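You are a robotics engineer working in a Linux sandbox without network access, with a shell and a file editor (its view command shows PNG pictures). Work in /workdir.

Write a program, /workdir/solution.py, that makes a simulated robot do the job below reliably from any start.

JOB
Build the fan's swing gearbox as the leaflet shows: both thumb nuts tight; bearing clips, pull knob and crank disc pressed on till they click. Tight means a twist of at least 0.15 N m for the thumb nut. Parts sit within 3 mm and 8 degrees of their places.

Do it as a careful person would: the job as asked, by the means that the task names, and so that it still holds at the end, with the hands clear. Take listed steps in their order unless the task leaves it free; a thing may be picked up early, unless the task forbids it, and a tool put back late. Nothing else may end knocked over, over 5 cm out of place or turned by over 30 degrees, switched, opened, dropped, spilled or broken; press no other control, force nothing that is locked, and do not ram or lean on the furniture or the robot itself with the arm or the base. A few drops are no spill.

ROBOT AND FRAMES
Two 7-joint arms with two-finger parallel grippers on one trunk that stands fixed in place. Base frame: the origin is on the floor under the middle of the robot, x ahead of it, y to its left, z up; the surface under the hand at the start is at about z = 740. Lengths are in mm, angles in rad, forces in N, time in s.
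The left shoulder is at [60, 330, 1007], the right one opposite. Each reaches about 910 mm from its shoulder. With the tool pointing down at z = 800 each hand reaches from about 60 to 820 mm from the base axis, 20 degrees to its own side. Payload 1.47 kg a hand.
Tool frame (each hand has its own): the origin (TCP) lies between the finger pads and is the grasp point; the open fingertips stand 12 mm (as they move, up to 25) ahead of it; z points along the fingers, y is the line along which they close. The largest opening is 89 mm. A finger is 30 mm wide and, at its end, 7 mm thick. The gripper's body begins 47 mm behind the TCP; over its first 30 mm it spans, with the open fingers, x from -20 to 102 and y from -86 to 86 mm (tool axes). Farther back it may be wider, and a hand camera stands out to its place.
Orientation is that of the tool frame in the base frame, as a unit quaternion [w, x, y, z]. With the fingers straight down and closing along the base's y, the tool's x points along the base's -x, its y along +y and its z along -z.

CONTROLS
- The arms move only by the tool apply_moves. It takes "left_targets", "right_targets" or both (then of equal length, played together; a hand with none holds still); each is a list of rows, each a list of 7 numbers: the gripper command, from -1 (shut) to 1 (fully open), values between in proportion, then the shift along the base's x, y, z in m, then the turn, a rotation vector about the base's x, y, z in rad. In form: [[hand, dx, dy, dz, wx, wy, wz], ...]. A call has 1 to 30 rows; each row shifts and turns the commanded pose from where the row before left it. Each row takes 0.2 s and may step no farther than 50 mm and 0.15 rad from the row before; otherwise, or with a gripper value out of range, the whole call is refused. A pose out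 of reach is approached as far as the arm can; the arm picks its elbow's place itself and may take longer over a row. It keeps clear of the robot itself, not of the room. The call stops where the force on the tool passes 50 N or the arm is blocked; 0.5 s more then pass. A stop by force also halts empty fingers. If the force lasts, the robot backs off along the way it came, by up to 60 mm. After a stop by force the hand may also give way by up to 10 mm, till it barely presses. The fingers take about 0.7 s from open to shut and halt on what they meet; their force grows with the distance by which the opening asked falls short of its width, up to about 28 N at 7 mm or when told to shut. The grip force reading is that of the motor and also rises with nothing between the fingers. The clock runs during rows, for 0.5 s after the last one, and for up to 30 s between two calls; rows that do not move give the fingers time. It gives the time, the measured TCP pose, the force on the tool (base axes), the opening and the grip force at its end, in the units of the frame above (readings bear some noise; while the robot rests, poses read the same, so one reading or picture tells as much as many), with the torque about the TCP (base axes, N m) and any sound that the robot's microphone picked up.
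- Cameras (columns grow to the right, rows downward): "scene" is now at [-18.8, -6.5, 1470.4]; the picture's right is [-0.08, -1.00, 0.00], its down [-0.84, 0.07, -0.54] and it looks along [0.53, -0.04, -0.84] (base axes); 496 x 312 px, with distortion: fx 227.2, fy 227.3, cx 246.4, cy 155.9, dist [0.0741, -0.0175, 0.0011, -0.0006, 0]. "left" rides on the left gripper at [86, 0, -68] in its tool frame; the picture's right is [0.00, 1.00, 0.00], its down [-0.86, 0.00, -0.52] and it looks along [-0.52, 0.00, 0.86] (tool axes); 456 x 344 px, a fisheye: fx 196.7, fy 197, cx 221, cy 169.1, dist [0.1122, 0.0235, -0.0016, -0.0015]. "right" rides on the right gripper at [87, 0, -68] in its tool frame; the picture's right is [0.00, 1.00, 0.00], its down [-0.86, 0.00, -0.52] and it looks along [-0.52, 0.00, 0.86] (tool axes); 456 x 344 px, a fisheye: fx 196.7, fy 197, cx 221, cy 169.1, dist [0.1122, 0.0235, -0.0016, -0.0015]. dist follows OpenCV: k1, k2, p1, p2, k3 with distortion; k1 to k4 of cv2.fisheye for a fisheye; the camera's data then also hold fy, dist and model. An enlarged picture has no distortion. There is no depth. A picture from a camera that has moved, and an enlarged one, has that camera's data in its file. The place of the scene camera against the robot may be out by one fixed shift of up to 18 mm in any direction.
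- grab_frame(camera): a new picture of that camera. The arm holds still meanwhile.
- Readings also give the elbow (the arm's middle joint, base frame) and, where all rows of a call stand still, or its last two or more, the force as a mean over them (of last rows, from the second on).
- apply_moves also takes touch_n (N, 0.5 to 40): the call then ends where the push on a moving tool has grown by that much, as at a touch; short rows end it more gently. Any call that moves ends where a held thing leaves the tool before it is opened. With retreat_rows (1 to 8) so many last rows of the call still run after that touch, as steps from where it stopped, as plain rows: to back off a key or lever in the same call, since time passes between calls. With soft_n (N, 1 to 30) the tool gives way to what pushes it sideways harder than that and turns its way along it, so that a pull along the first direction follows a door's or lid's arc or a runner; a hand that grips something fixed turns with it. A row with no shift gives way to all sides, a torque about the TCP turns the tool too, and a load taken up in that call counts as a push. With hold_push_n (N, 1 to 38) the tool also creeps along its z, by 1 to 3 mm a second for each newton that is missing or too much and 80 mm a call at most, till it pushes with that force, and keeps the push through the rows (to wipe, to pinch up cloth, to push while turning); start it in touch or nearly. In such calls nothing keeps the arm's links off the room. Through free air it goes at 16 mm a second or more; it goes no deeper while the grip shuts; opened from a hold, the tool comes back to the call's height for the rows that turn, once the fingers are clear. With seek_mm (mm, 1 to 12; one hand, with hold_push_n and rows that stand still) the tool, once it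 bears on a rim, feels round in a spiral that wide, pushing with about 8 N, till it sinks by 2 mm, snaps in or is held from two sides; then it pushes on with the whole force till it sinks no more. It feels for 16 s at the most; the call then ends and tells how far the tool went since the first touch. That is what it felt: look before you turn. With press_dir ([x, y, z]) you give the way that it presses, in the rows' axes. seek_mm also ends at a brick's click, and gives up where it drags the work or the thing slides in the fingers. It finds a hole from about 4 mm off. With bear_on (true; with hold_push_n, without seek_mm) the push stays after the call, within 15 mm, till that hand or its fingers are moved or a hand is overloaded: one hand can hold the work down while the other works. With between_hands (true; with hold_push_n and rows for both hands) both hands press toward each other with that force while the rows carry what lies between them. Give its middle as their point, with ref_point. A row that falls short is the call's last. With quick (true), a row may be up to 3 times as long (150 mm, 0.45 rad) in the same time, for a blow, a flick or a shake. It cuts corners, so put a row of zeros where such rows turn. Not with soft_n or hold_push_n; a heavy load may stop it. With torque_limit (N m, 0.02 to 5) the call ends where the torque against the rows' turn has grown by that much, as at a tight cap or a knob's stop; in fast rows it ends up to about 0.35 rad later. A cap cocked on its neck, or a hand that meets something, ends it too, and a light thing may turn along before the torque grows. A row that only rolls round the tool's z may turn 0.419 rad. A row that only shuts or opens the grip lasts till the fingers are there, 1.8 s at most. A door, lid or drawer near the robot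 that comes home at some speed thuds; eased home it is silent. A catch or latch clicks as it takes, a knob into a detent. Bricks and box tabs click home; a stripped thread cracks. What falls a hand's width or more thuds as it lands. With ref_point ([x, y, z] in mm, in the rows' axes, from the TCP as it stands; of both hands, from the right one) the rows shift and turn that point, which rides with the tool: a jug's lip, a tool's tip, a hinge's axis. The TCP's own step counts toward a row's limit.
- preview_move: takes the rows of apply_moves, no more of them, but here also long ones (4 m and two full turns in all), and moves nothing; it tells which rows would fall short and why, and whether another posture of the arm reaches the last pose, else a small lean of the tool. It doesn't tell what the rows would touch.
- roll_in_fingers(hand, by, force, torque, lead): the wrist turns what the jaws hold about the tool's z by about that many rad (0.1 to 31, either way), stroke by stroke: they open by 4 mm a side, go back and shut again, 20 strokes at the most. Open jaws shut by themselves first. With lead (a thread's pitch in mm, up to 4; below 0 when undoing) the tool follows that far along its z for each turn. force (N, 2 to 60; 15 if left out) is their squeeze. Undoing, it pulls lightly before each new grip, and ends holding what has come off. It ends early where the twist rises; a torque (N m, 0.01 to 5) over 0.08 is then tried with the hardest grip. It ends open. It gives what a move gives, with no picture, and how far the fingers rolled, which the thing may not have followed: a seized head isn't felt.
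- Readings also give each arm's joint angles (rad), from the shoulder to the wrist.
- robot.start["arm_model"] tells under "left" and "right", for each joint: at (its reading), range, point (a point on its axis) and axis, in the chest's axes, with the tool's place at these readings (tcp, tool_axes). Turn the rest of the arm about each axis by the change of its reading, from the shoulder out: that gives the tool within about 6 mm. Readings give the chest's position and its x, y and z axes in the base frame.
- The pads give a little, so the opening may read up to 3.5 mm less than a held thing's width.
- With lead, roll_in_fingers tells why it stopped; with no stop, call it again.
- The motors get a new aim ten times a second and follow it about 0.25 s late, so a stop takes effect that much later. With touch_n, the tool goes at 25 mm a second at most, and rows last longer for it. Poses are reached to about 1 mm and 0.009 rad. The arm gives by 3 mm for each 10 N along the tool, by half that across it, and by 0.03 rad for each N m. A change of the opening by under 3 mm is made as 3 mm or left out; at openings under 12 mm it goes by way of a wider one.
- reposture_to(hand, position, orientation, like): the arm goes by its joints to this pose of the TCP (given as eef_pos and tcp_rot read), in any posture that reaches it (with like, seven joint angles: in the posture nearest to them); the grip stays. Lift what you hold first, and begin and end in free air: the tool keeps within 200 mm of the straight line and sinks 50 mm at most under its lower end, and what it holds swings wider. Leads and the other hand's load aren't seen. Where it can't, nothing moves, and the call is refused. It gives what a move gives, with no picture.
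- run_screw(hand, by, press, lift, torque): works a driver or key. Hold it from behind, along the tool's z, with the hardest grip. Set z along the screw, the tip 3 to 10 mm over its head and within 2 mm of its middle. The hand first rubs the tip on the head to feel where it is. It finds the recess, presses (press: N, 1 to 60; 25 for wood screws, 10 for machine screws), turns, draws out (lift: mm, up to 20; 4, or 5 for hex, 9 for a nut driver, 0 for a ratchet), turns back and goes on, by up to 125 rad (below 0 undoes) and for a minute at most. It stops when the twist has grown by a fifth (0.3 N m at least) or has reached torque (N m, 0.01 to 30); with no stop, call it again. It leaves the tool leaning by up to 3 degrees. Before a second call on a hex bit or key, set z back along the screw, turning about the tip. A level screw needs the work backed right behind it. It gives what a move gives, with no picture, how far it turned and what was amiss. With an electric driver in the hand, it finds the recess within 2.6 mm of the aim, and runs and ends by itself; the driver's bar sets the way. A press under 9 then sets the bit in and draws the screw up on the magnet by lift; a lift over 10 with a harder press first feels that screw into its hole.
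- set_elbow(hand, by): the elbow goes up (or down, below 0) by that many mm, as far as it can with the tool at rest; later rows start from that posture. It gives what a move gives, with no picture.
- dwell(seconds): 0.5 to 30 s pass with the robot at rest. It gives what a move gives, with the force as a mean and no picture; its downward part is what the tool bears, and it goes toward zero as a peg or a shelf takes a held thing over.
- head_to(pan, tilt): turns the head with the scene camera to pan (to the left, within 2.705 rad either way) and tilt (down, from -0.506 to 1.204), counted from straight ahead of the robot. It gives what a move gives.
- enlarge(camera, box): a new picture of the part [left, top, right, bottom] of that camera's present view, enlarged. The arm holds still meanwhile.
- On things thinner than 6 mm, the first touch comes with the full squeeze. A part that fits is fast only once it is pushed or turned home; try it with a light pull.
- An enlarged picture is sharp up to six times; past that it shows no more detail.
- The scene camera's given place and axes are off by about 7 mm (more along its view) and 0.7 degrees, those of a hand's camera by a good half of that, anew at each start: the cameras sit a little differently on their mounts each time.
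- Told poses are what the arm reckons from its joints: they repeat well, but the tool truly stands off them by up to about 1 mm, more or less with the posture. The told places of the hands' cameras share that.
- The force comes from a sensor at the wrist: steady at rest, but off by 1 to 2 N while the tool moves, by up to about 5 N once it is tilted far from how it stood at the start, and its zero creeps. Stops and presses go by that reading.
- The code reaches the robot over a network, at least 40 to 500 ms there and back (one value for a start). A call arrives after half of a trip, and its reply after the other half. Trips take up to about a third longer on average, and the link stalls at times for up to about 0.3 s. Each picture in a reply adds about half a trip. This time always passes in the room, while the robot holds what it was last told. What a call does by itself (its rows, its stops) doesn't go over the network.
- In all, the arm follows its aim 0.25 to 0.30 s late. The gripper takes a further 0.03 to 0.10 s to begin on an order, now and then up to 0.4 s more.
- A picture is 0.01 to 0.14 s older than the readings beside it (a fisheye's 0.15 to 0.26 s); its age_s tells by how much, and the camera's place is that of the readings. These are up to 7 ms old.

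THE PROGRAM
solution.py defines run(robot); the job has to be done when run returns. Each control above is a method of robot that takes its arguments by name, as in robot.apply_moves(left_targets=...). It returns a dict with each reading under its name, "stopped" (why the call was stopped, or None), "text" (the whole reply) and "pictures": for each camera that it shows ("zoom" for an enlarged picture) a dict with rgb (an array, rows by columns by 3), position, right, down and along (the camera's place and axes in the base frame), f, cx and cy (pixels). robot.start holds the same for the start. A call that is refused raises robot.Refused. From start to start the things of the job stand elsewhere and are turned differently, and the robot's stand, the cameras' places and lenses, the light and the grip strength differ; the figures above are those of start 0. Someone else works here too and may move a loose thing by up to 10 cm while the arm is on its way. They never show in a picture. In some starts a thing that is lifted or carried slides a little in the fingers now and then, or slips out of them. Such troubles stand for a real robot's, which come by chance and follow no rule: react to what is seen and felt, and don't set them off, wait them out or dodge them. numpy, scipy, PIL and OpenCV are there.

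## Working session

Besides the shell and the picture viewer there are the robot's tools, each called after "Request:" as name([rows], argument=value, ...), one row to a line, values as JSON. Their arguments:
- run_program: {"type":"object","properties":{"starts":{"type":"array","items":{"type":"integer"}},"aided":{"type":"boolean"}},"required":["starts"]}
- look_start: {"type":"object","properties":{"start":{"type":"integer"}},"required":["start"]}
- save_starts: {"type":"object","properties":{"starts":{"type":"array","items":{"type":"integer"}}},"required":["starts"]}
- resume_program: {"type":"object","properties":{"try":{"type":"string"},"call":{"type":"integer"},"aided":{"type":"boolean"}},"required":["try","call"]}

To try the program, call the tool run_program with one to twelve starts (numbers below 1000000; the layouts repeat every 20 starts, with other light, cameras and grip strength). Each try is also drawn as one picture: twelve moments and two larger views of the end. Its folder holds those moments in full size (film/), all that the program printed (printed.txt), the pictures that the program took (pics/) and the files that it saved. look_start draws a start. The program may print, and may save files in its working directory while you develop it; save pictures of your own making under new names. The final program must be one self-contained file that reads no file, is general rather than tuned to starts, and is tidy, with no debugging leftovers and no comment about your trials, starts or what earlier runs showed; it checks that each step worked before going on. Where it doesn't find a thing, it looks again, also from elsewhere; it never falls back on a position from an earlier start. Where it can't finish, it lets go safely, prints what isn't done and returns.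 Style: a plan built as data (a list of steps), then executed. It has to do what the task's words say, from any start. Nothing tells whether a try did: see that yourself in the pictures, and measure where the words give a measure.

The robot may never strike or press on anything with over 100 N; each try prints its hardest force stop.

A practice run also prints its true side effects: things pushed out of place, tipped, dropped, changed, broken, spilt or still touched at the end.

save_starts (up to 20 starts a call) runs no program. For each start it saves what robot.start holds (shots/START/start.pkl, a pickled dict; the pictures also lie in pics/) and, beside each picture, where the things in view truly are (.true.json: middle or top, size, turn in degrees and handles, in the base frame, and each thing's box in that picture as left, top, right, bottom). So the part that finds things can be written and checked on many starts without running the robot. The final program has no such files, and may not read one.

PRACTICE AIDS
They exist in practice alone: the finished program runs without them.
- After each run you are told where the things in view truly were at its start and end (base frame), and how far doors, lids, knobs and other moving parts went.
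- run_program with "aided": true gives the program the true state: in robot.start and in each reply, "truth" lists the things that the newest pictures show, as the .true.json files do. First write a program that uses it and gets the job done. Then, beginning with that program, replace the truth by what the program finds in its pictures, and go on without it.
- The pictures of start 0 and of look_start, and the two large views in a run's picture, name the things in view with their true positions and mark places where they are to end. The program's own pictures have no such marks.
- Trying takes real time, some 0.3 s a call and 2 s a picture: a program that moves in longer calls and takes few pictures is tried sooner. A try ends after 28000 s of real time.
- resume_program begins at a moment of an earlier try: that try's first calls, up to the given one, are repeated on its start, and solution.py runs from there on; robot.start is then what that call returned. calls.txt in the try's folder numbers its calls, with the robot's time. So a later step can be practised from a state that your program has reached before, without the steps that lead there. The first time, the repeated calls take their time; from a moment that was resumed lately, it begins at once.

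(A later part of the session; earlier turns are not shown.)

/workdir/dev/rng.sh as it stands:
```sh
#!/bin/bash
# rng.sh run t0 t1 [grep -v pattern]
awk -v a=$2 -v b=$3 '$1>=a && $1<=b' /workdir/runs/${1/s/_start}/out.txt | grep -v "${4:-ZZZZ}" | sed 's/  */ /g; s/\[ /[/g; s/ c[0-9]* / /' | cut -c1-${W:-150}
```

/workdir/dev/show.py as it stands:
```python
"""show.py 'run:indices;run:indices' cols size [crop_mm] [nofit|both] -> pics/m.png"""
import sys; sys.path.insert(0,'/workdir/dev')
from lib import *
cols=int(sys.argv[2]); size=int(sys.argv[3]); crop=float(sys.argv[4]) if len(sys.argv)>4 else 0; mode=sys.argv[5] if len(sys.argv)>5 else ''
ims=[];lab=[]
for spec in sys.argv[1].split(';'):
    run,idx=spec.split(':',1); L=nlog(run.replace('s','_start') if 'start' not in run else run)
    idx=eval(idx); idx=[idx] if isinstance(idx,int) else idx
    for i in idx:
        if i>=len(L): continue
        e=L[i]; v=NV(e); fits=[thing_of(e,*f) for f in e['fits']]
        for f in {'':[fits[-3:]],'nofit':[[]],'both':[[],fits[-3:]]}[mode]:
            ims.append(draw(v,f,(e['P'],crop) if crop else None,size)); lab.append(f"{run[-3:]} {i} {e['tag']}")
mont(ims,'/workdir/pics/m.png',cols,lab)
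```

```bash
cd /workdir && W=170 dev/rng.sh 046s319 0 570 'set_elbow\|then' | head -120
```

```text
 0 v-1 cwd /workdir/runs/046_start319
 21 v1 loose_fit work board at [606.2 -5. 745.4] lean 0 yaw 0.4 err ? ev [0.72 0.66 3050.96] 0.3s
 21 v1 level_fit leaflet at [963.3 1.8 872.2] lean 0 yaw -3.3 err ? ev [0.67 0.07 1892.48] 0.1s
 21 v2 level_fit gear case at [641. -4.6 775.8] lean 0 yaw -89.7 err ? ev [0.54 0.65 2138.56] 4.9s
 31 v3 loose_fit gear case at [635.8 0.5 765.5] lean 1 yaw -90.4 err [-1.2 0.5 -8.5] ev [0.74 0.91 1898.77] 2.2s
 36 v4 loose_fit gear case at [636. -3.4 765.6] lean 1 yaw -90.6 err [-1. -3.4 -8.4] ev [0.74 0.97 2092.63] 1.2s
 41 v5 loose_fit gear case at [636. -0.2 764.6] lean 0 yaw -90.4 err [-1. -0.2 -9.4] ev [0.7 0.82 2123.46] 2.0s
 47 v6 loose_fit gear case at [636.6 1.7 765.2] lean 1 yaw -90.4 err [-0.4 1.7 -8.8] ev [0.67 0.81 2116.12] 1.0s
 52 v7 loose_fit gear case at [637.8 2. 765.2] lean 0 yaw -90.2 err [0.8 2. -8.8] ev [0.68 0.82 2102.81] 2.3s
 57 v8 loose_fit gear case at [638.3 0.8 765.1] lean 1 yaw -90.4 err ? ev [0.81 0.98 1879.29] 2.1s
 57 v8 hand_eye [-0.84 5.25 -8.1 ] [1.96 10.04 4.91] [637.06 0.72 747.98] 0.1
 75 v9 loose_fit gear case at [636.5 -0.1 771.1] lean 0 yaw -90.1 err ? ev [0.76 0.98 1876.66] 2.1s
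 80 v10 loose_fit gear case at [636.8 1.4 771.7] lean 0 yaw -90.0 err ? ev [0.75 0.86 2009.12] 4.7s
 86 v11 loose_fit gear case at [636.6 0.4 770.9] lean 0 yaw -90.1 err ? ev [0.72 0.79 2109.03] 1.1s
 92 v12 loose_fit gear case at [637.1 0.1 771.4] lean 0 yaw -89.9 err [0.1 0.1 -2.6] ev [0.66 0.83 2100.11] 3.0s
 99 v13 loose_fit gear case at [637.2 0.5 771. ] lean 0 yaw -90.1 err [0.2 0.5 -3. ] ev [0.64 0.82 2119.89] 4.6s
 104 v14 loose_fit gear case at [636.9 0.5 770.7] lean 1 yaw -90.0 err [-0.1 0.5 -3.3] ev [0.75 0.98 1893.4 ] 2.7s
 104 v14 hand_eye [-0.17 0.78 -2.92] [-6.44 0.19 -0.04] [636.78 0.42 747.98] 0.1
 188 v31 locate gear cover at [764.9 -69. 761.3] lean 0 yaw 79.7 err [-0.1 0. 0.3] ev [0.83 0.96 2209.43] merit 43.1 OK 3.3s
 200 v33 locate large red gear at [502.7 -144.6 758.1] lean 0 yaw 9.7 err [0.7 0.4 1.1] ev [0.8 0.75 477.03] merit 15.5 OK 2.3s
 213 v35 locate yellow double gear at [451.8 116.2 759.9] lean 0 yaw -0.0 err [-0.2 0.2 -0.1] ev [0.65 0.77 581.06] merit 15.4 OK 7.5s
 213 v35 PRINT Trying to look for the white worm wheel: a place is out of the cameras' reach.
 236 v37 locate crank disc at [849.4 -85.3 758.3] lean 60 yaw -183.0 err [212.4 68.7 1.3] ev [0.43 0.02 310.46] merit 0.5 no 50.9s
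 236 v37 locate long steel axle at [845.1 -72.1 742.9] lean 90 yaw 86.3 err [133.1 -287.1 -32.1] ev [0.87 0.47 276.73] merit 11.1 OK 24.1s
 236 v37 locate steel worm at [871. -95.2 758.5] lean 54 yaw -97.8 err [364. -117.2 5.5] ev [0.42 0.01 333.86] merit 0.4 no 17.6s
 236 v37 locate gear spacer at [872.5 -91.3 750.2] lean 52 yaw -25.0 err [290.5 -284.3 -5.8] ev [0.35 0.31 190.75] merit 1.2 no 7.4s
 280 v39 locate white worm wheel at [857.5 133.8 757.7] lean 64 yaw -184.4 err [358.5 -216.2 1.7] ev [0.38 0.33 397.16] merit 2.5 no 8.1s
 280 v39 locate crank disc at [874.8 143.9 755.8] lean 102 yaw -84.8 err [237.8 297.9 -1.2] ev [0.44 -0.01 400.89] merit 0.5 no 51.3s
 280 v39 locate long steel axle at [856.5 148. 748.9] lean 86 yaw 87.9 err [144.5 -67. -26.1] ev [0.65 0.42 275.62] merit 6.5 OK 11.6s
 321 v41 locate white worm wheel at [840.2 -116.3 757.7] lean 61 yaw -184.6 err [341.2 -466.3 1.7] ev [0.52 0.56 410.16] merit 6.9 OK 10.4s
 321 v41 locate steel worm at [841.1 -117.3 744.9] lean 0 yaw -3.9 err [334.1 -139.3 -8.1] ev [0.42 0.18 399.18] merit 2.1 no 10.6s
 334 v43 locate crank disc at [637.1 -153.9 756.9] lean 0 yaw -43.9 err [0.1 0.1 -0.1] ev [0.75 0.92 471.26] merit 17.6 OK 56.8s
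 334 v43 PRINT Trying to look for the pull knob: a place is out of the cameras' reach.
 352 v45 locate steel worm at [837.8 -168.2 744.9] lean 0 yaw -4.0 err [330.8 -190.2 -8.1] ev [0.4 0.21 398.51] merit 2.0 no 12.2s
 352 v45 PRINT Trying to look for the pull knob: a place is out of the cameras' reach.
 374 v47 locate steel worm at [861.9 205. 744.9] lean 0 yaw -4.1 err [354.9 183. -8.1] ev [0.38 0.19 396.95] merit 1.5 no 9.2s
 374 v47 PRINT Trying to look for the pull knob: a place is out of the cameras' reach.
 374 v47 PRINT Trying to look for the pull knob: a place is out of the cameras' reach.
 393 v49 locate steel worm at [493.3 357.5 773.6] lean 58 yaw -229.5 err [-13.7 335.5 20.6] ev [0.27 0.28 331.25] merit 0.1 no 15.7s
 393 v49 locate gear spacer at [497.8 353.3 762. ] lean 90 yaw 0.1 err [-84.2 160.3 6. ] ev [0.31 0.2 172.03] merit 0.1 no 4.8s
 413 v51 locate thumb nut at [413.8 -207.1 746.4] lean 0 yaw -212.9 err [-0.2 0.9 0.4] ev [0.78 0.68 315.41] merit 12.7 OK 8.8s
 423 v53 locate thumb nut at [412.4 -23. 746.4] lean 0 yaw -0.0 err [-0.6 1. 0.4] ev [0.75 0.5 315.22] merit 10.7 OK 11.1s
 423 v53 locate pull knob at [412.4 -23.9 755.4] lean 11 yaw 52.7 err [-136.6 210.1 -2.6] ev [0.34 0.17 329.8 ] merit 0.4 no 16.2s
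 423 v53 locate bearing clip at [415.9 -29.6 749.2] lean 23 yaw 88.4 err [-94.1 7.4 -2.8] ev [0.34 0.17 259.4 ] merit 0.3 no 33.4s
 455 v55 locate clutch sleeve at [452.9 -326.3 752.5] lean 0 yaw 64.9 err [-0.1 0.7 0.5] ev [0.67 0.96 268.86] merit 12.2 OK 1.5s
 463 v57 locate bearing clip at [509.8 -36.4 752.3] lean 90 yaw 40.6 err [-0.2 0.6 0.3] ev [0.72 0.7 262.53] merit 10.3 OK 16.7s
 485 v59 locate bearing clip at [646.3 338.6 752.3] lean 90 yaw -26.1 err [0.3 0.6 0.3] ev [0.76 0.77 262.12] merit 11.5 OK 16.4s
 497 v61 locate short brass axle at [712.2 171.7 765. ] lean 0 yaw -91.6 err [0.2 0.7 0. ] ev [0.78 0.88 99.43] merit 8.1 OK 7.2s
 497 v61 PRINT Trying to look for the steel worm: a place is out of the cameras' reach.
 524 v63 locate steel worm at [838.2 -168.2 744.9] lean 0 yaw -3.9 err [331.2 -190.2 -8.1] ev [0.38 0.21 403.98] merit 1.8 no 2.1s
 524 v63 PRINT Trying to look for the steel worm: a place is out of the cameras' reach.
 549 v65 locate steel worm at [862. 205. 744.9] lean 0 yaw -4.3 err [355. 183. -8.1] ev [0.29 0.24 398.33] merit 0.2 no 4.5s
 549 v65 PRINT Trying to look for the steel worm: a place is out of the cameras' reach.
 566 v67 locate gear spacer at [499.6 351.3 759.3] lean 90 yaw -199.9 err [-82.4 158.3 3.3] ev [0.3 0.22 156.47] merit 0.1 no 2.1s
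 566 v67 PRINT Trying to look for the steel worm: a place is out of the cameras' reach.
```

```bash
cd /workdir && cat src/g_bench.py
```

```text
# ---------------------------------------------------------------- what is known of the table

class Bench:
    """Where everything was last seen. The fitted parts are kept by seat, in the case's frame."""

    def __init__(self, board, leaflet, case):
        self.board = board
        self.leaflet = leaflet
        self.gearbox = case
        self.fitted = {}
        self.loose = []

    @property
    def fixtures(self):
        return Thing(FIXTURES, self.board.pose)

    def standing(self, without=None):
        """The things on the board."""
        return [thing for thing in [self.fixtures, self.gearbox] + self.loose if thing is not without]

    def near(self, place, radius, without=None):
        return [thing for thing in self.standing(without) if thing.distance(place[None], radius)[0] < radius]

    def forget(self, thing):
        self.loose = [other for other in self.loose if other is not thing]

    def has_room(self, thing):
        """Whether a part can be where it seems to be, with all else that is known."""
        off_board = (np.abs(carry(inverse(self.board.pose), thing.middle)[:2]) > BOARD_HALF + 9).any()
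        if thing.lowest < TABLE_Z - 3 or (off_board and thing.lowest > TABLE_Z + 4):
            return False
        core = carry(thing.pose, thing.kind.shape.core)
        if self.gearbox.hides(core[::17], thing.middle + 500 * Z).mean() > 0.6:
            return False
        return all((other.distance(core, 0) < 0).mean() < 0.4 for other in self.standing(thing) + [self.board])

    def tallest(self):
        return max(BOARD_Z + 56, self.gearbox.points[:, 2].max())

    def on_table(self, points):
        """Which points lie where a loose part can: on the board, or on the table round it."""
        x, y, _ = np.moveaxis(carry(inverse(self.board.pose), points), -1, 0)
        behind, along, _ = np.moveaxis(carry(inverse(self.leaflet.pose), points), -1, 0)
        return (x > -202) & (x < 300) & (y > -407) & (y < 475) & ((behind < -8) | (np.abs(along) > 225))

    def slopes(self, place):
        """The turns by which a part at a place may be tipped because it lies across the board's edge."""
        local = carry(inverse(self.board.pose), place)
        outward = [self.board.pose[:3, k] * np.sign(local[k])
                   for k in (0, 1) if abs(abs(local[k]) - BOARD_HALF[k]) < 25]
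        return [turn(np.cross(Z, out) * angle * DEG) for out in outward for angle in (16, 25, 35, 46)]

    def record(self, seat, part):
        """Notes the part that sits in a seat, or None, and so what the gearbox looks like."""
        self.fitted.pop(seat, None)
        if part:
            self.fitted[seat] = part.moved(inverse(self.gearbox.pose))
        solids = list(CASE.shape.solids)
        for thing in self.fitted.values():
            for solid in map(copy.copy, thing.kind.shape.solids):
                solid.pose = thing.pose @ solid.pose
                solids.append(solid)
        self.gearbox.kind = replace(CASE, name="gearbox", shape=Shape(*solids))

    def clearance(self, balls, poses, without=None, limit=4.0):
        """For each pose of a set of balls, how far they stay from everything, counted up to the limit."""
        poses = np.reshape(poses, (-1, 4, 4))
        least = np.full(len(poses), float(limit))
        points = balls[balls[:, 3] == 0]
        for group in (points[::11], balls[balls[:, 3] > 0], points):
            free = least > 0
            if not len(group) or not free.any():
                continue
            centres = group[:, :3] @ np.swapaxes(poses[free, :3, :3], 1, 2) + poses[free, None, :3, 3]
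            far = limit + group[:, 3].max()
            gaps = np.minimum(centres[..., 2] - TABLE_Z, self.leaflet.distance(centres, far + 7) - 7)
            low = centres[..., 2] - group[:, 3] < self.tallest() + limit
            if low.any():
                lows = centres[low]
                middle, radius = (lows.min(0) + lows.max(0)) / 2, norm(np.ptp(lows, axis=0)) / 2 + far
                things = [self.board] + self.near(middle, radius, without)
                gaps[low] = np.min([gaps[low]] + [thing.distance(lows, far) for thing in things], 0)
            least[free] = np.minimum(least[free], (gaps - group[:, 3]).min(-1))
        return least

    def free_spots(self, place, room):
        """Three places on the board with about so much room round them, and not far from a place."""
        spots = carry(self.board.pose, grid((120, 340, 0), 20))
        gaps = np.min([thing.distance(spots + Z * 3, room) for thing in self.standing()], 0)
        border = (BOARD_HALF - np.abs(carry(inverse(self.board.pose), spots)[:, :2])).min(1)
        chosen = []
        for spot in spots[np.argsort(norm(spots - place) / 12 - np.minimum(gaps, border))]:
            if all(norm(spot - other) > 100 for other in chosen):
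                chosen.append(spot)
        return chosen[:3]


def on_board(pose):
    """A pose set level, at the height of the board's top."""
    return shift([*pose[:2, 3], BOARD_Z]) @ turn(Z * heading(pose[:3, 0]))


def overview(robot):
    """The board, the leaflet and the case as the scene camera shows them."""
    camera = Camera(robot, "scene")
    for pan, tilt in ((0, 0.9), (0, 1.15), (0.35, 0.8), (-0.35, 0.8)):
        robot.head_to(pan=pan, tilt=tilt)
        pose = camera_pose(robot.grab_frame(camera="scene")["pictures"]["scene"])
        view = camera.look(pose, carry(pose, Z * 900), 1500)
        blue = cv2.morphologyEx((view.map(likeness, "blue") > 0.3).astype(np.uint8), cv2.MORPH_OPEN, np.ones((3, 3)))
        patches = cv2.findContours(blue, cv2.RETR_EXTERNAL, cv2.CHAIN_APPROX_SIMPLE)[0]
        if not patches:
            continue
        rim = view.on_level(max(patches, key=cv2.contourArea)[:, 0], BOARD_Z)
        middle = np.r_[cv2.minAreaRect(rim[:, :2].astype(np.float32))[0], BOARD_Z]
        camera.balance(view)
        view = camera.look(pose, middle + [90, 0, 60], 950)
        board = loose_fit(Thing(BOARD, shift(middle)), view, np.arange(-15, 16, 3) * DEG, 40, 5.0)
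        leaflet = Thing(LEAFLET, board.pose @ shift([250, 0, TABLE_Z - BOARD_Z]))
        leaflet = level_fit(leaflet, view, np.arange(-24, 25, 2) * DEG, 100, 5.0)
        if min(evidence(board, [view])[0], evidence(leaflet, [view])[0]) < 0.3:
            continue
        for y in (0, -200, 200):
            case = Thing(CASE, board.pose @ shift(Y * y))
            view = camera.look(pose, case.middle, 400)
            case = level_fit(case, view, np.arange(0, 360, 5) * DEG, 130, 2.0)
            if borne_out(case, [view]):
                level = on_board(board.pose) @ inverse(board.pose)
                return Bench(board.moved(level), leaflet.moved(level), case.moved(level))
    raise CannotFinish("the board, the leaflet and the gear case are not all in sight")


def level_fit(thing, view, yaws, radius, grain):
    """A thing found in a view after a slide and a turn on the surface that it stands on."""
    for _ in range(2):
        offsets = grid((radius, radius, 0), grain / 2) @ thing.pose[:3, :3].T
        thing = search(thing.kind, [view], [thing.pose @ turn(Z * yaw) for yaw in yaws], offsets, grain)[0][1]
        radius = 5 * grain
    return refine(thing, [view], [5, 5, 0, 0, 0, 0.1], 2 * grain, thing.pose)


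def loose_fit(thing, view, yaws, radius, grain):
    """A thing as it appears to a camera whose place is known only roughly."""
    ray = unit(thing.middle - view.eye)
    depths = np.linspace(-0.8, 0.8, 11) * radius
    for coarseness in (2.5, 1):
        poses = [shift(ray * depth) @ thing.pose @ turn(Z * yaw) for depth in depths for yaw in yaws]
        offsets = grid((radius, radius, 0), coarseness * grain / 2) @ view.pose[:3, :3].T
        ranked = search(thing.kind, [view], poses, offsets, coarseness * grain)
        thing, radius, yaws, depths = ranked[0][1], 4 * grain, np.array([-1, 0, 1]) * DEG, depths[2:-2]
    spread = [5 * grain] * 3 + [0.02] * 3
    fits = [refine(start, [view], spread, 3 * grain) for _, start in ranked[:5]]
    return refine(max(fits, key=lambda fit: merit(fit, [view])), [view], spread, grain)


def hand_eye(views, cases):
    """The camera's correction and the case's pose that explain how the case appeared, and the misfit in pixels."""
    points = CASE.shape.points[::25]
    guess = on_board(cases[0].pose)
    spread = np.r_[[5] * 3, [0.01] * 3, 50, 50, 0.3, 0.002, 0.002, 0.5, [0.2] * 3 * len(views)]

    def unpack(values):
        rows = (values * spread).reshape(-1, 3)
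        return shift(rows[0]) @ turn(rows[1]), guess @ shift(rows[2]) @ turn(rows[3]), rows[4:]

    def misses(values):
        correction, case, slips = unpack(values)
        found = [values]
        for view, seen, slip in zip(views, cases, slips):
            appears = view.pose @ inverse(view.pose @ correction) @ shift(slip) @ case
            found.append((view.project(carry(appears, points)) - view.project(carry(seen.pose, points))).ravel())
        return np.concatenate(found)
    solution = least_squares(misses, 0 * spread)
    return *unpack(solution.x)[:2], solution.fun[len(spread):].std()


def uprights(view, pixels, free):
    """For each pixel, how far a thin thing seems to stand there: a steel axle on end mirrors the board's blue."""
    plain = cv2.medianBlur(np.minimum(view.rgb, 255).astype(np.uint8), 31).astype(np.float32) + 1
    odd = ramp(norm(view.rgb - plain) / norm(plain), 0.05, 0.2) * likeness(plain, "blue") * free
    feet = view.on_level(pixels, BOARD_Z)
    body = np.mean([sample(odd, view.project(feet + Z * height)) for height in range(3, 54, 6)], 0)
    top = sample(cv2.blur(odd * (1 - view.map(likeness, "blue")), (3, 3)), view.project(feet + Z * 54))
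    return 0.25 * body ** 4 * top


def sightings(bench, kind, views):
    """Places where the views show something like a part that no known thing explains, the likeliest first."""
    found = []
    for view in views:
        pixels = np.dstack(np.meshgrid(*map(np.arange, view.size)))
        scale = view.scale(view.on_level(view.size / 2, BOARD_Z))
        known = sum(view.silhouette(thing) for thing in bench.standing() + [bench.leaflet] + view.screens[:1])
        free = (cv2.dilate(known, np.ones((int(5 * scale),) * 2)) == 0) & bench.on_table(view.on_level(pixels, TABLE_Z))
        speck = np.ones((int(2.5 * scale),) * 2)
        patches = cv2.morphologyEx(view.map(likeness, kind.colour) * free, cv2.MORPH_OPEN, speck)
        signs = [(cv2.GaussianBlur(patches, (0, 0), 0.5 * kind.shape.reach * scale), 0.25 * kind.shape.reach + 2)]
        if kind is STEEL_AXLE:
            signs.append((uprights(view, pixels, free), 0))
        for strengths, height in signs:
            peaks = (strengths >= cv2.dilate(strengths, np.ones((15, 15)))) & (strengths > 0.06)
            found += zip(strengths[peaks], view.on_level(pixels[peaks], BOARD_Z + height))
    places = [carry(bench.board.pose, hole) for hole in RACK_HOLES if kind in (STEEL_AXLE, BRASS_AXLE)]
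    for _, place in sorted(found, key=lambda pair: -pair[0]):
        if all(norm(place - other) > kind.shape.reach for other in places):
            places.append(place)
    return places
```

```bash
cd /workdir && python3 dev/show.py '046s319:1,37' 2 700 && grep -n "LEAFLET" src/*.py && for r in runs/046_start*; do grep -h "level_fit leaflet" $r/out.txt | head -1 | cut -c1-140; grep -h "loose_fit work board" $r/out.txt | head -1| cut -c1-100; done
```

```text
src/d_parts.py:151:LEAFLET = Kind("leaflet", "white", Shape(Slab((0, 2), (-210, 210), (0, 282), pose=turn(Y * 20 * DEG), spacing=10)),
src/g_bench.py:119:        leaflet = Thing(LEAFLET, board.pose @ shift([250, 0, TABLE_Z - BOARD_Z]))
  22 c10 v1   level_fit leaflet at [841.8  87.1 873.3] lean 1 yaw 5.6 err ? ev [   0.55    0.33 1881.94] 0.3s
  22 c10 v1   loose_fit work board at [554.8 -29.1 745. ] lean 1 yaw -1.3 err ? ev [   0.73    0.47 
  22 c10 v1   level_fit leaflet at [785.3 -41.8 866.6] lean 1 yaw 5.6 err ? ev [   0.64    0.39 1860.89] 0.1s
  22 c10 v1   loose_fit work board at [500.1   3.8 738.9] lean 1 yaw 0.4 err ? ev [   0.7     0.82 3
  25 c12 v1   level_fit leaflet at [749.2  17.3 863.8] lean 0 yaw 3.1 err ? ev [   0.63    0.36 1861.1 ] 0.3s
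  25 c12 v1   loose_fit work board at [457.4  -9.  735.2] lean 0 yaw 0.0 err ? ev [   0.7     0.88 3
  23 c12 v1   level_fit leaflet at [814.1 -12.6 860.6] lean 1 yaw -3.1 err ? ev [   0.62    0.42 1870.42] 0.1s
  23 c12 v1   loose_fit work board at [503.3  39.5 736.2] lean 1 yaw -0.5 err ? ev [   0.7     0.82 
  23 c12 v1   level_fit leaflet at [ 824.5 -104.4  852.5] lean 1 yaw -11.4 err ? ev [   0.63    0.36 1874.52] 0.1s
  23 c12 v1   loose_fit work board at [500.5 -95.9 730.1] lean 1 yaw -0.4 err ? ev [   0.73    0.85 
  22 c12 v1   level_fit leaflet at [797.5  56.1 868. ] lean 0 yaw -1.5 err ? ev [   0.62    0.34 1869.1 ] 0.3s
  22 c12 v1   loose_fit work board at [500.5 -11.7 740.7] lean 0 yaw 0.0 err ? ev [   0.79    0.78 3
  21 c10 v1   level_fit leaflet at [963.3   1.8 872.2] lean 0 yaw -3.3 err ? ev [   0.67    0.07 1892.48] 0.1s
  21 c10 v1   loose_fit work board at [606.2  -5.  745.4] lean 0 yaw 0.4 err ? ev [   0.72    0.66 3
  25 c12 v1   level_fit leaflet at [751.8 -27.9 859.9] lean 1 yaw -3.1 err ? ev [   0.62    0.45 1861.66] 0.5s
  25 c12 v1   loose_fit work board at [453.6 -63.8 735.3] lean 1 yaw 0.3 err ? ev [   0.73    0.83 3
  25 c12 v1   level_fit leaflet at [815.5 102.5 847.9] lean 1 yaw 10.5 err ? ev [   0.62    0.29 1872.3 ] 0.5s
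  25 c12 v1   loose_fit work board at [499.5  49.6 724.2] lean 1 yaw -0.1 err ? ev [   0.71    0.92 
  23 c12 v1   level_fit leaflet at [791.3 108.4 864.5] lean 1 yaw -0.8 err ? ev [   0.66    0.47 1868.36] 0.3s
  23 c12 v1   loose_fit work board at [508.6  54.6 738.8] lean 1 yaw -0.2 err ? ev [   0.73    0.82 
  22 c10 v1   level_fit leaflet at [829.5  -3.1 852.8] lean 1 yaw 0.5 err ? ev [   0.59    0.46 1870.84] 0.1s
  22 c10 v1   loose_fit work board at [566.6  -4.1 727. ] lean 1 yaw 0.1 err ? ev [   0.75    0.62 3
  23 c12 v1   level_fit leaflet at [767.9 -22.5 868.3] lean 0 yaw -4.9 err ? ev [   0.56    0.32 1864.14] 0.1s
  23 c12 v1   loose_fit work board at [495.3  -1.1 740.3] lean 0 yaw -0.2 err ? ev [   0.73    0.62 
```

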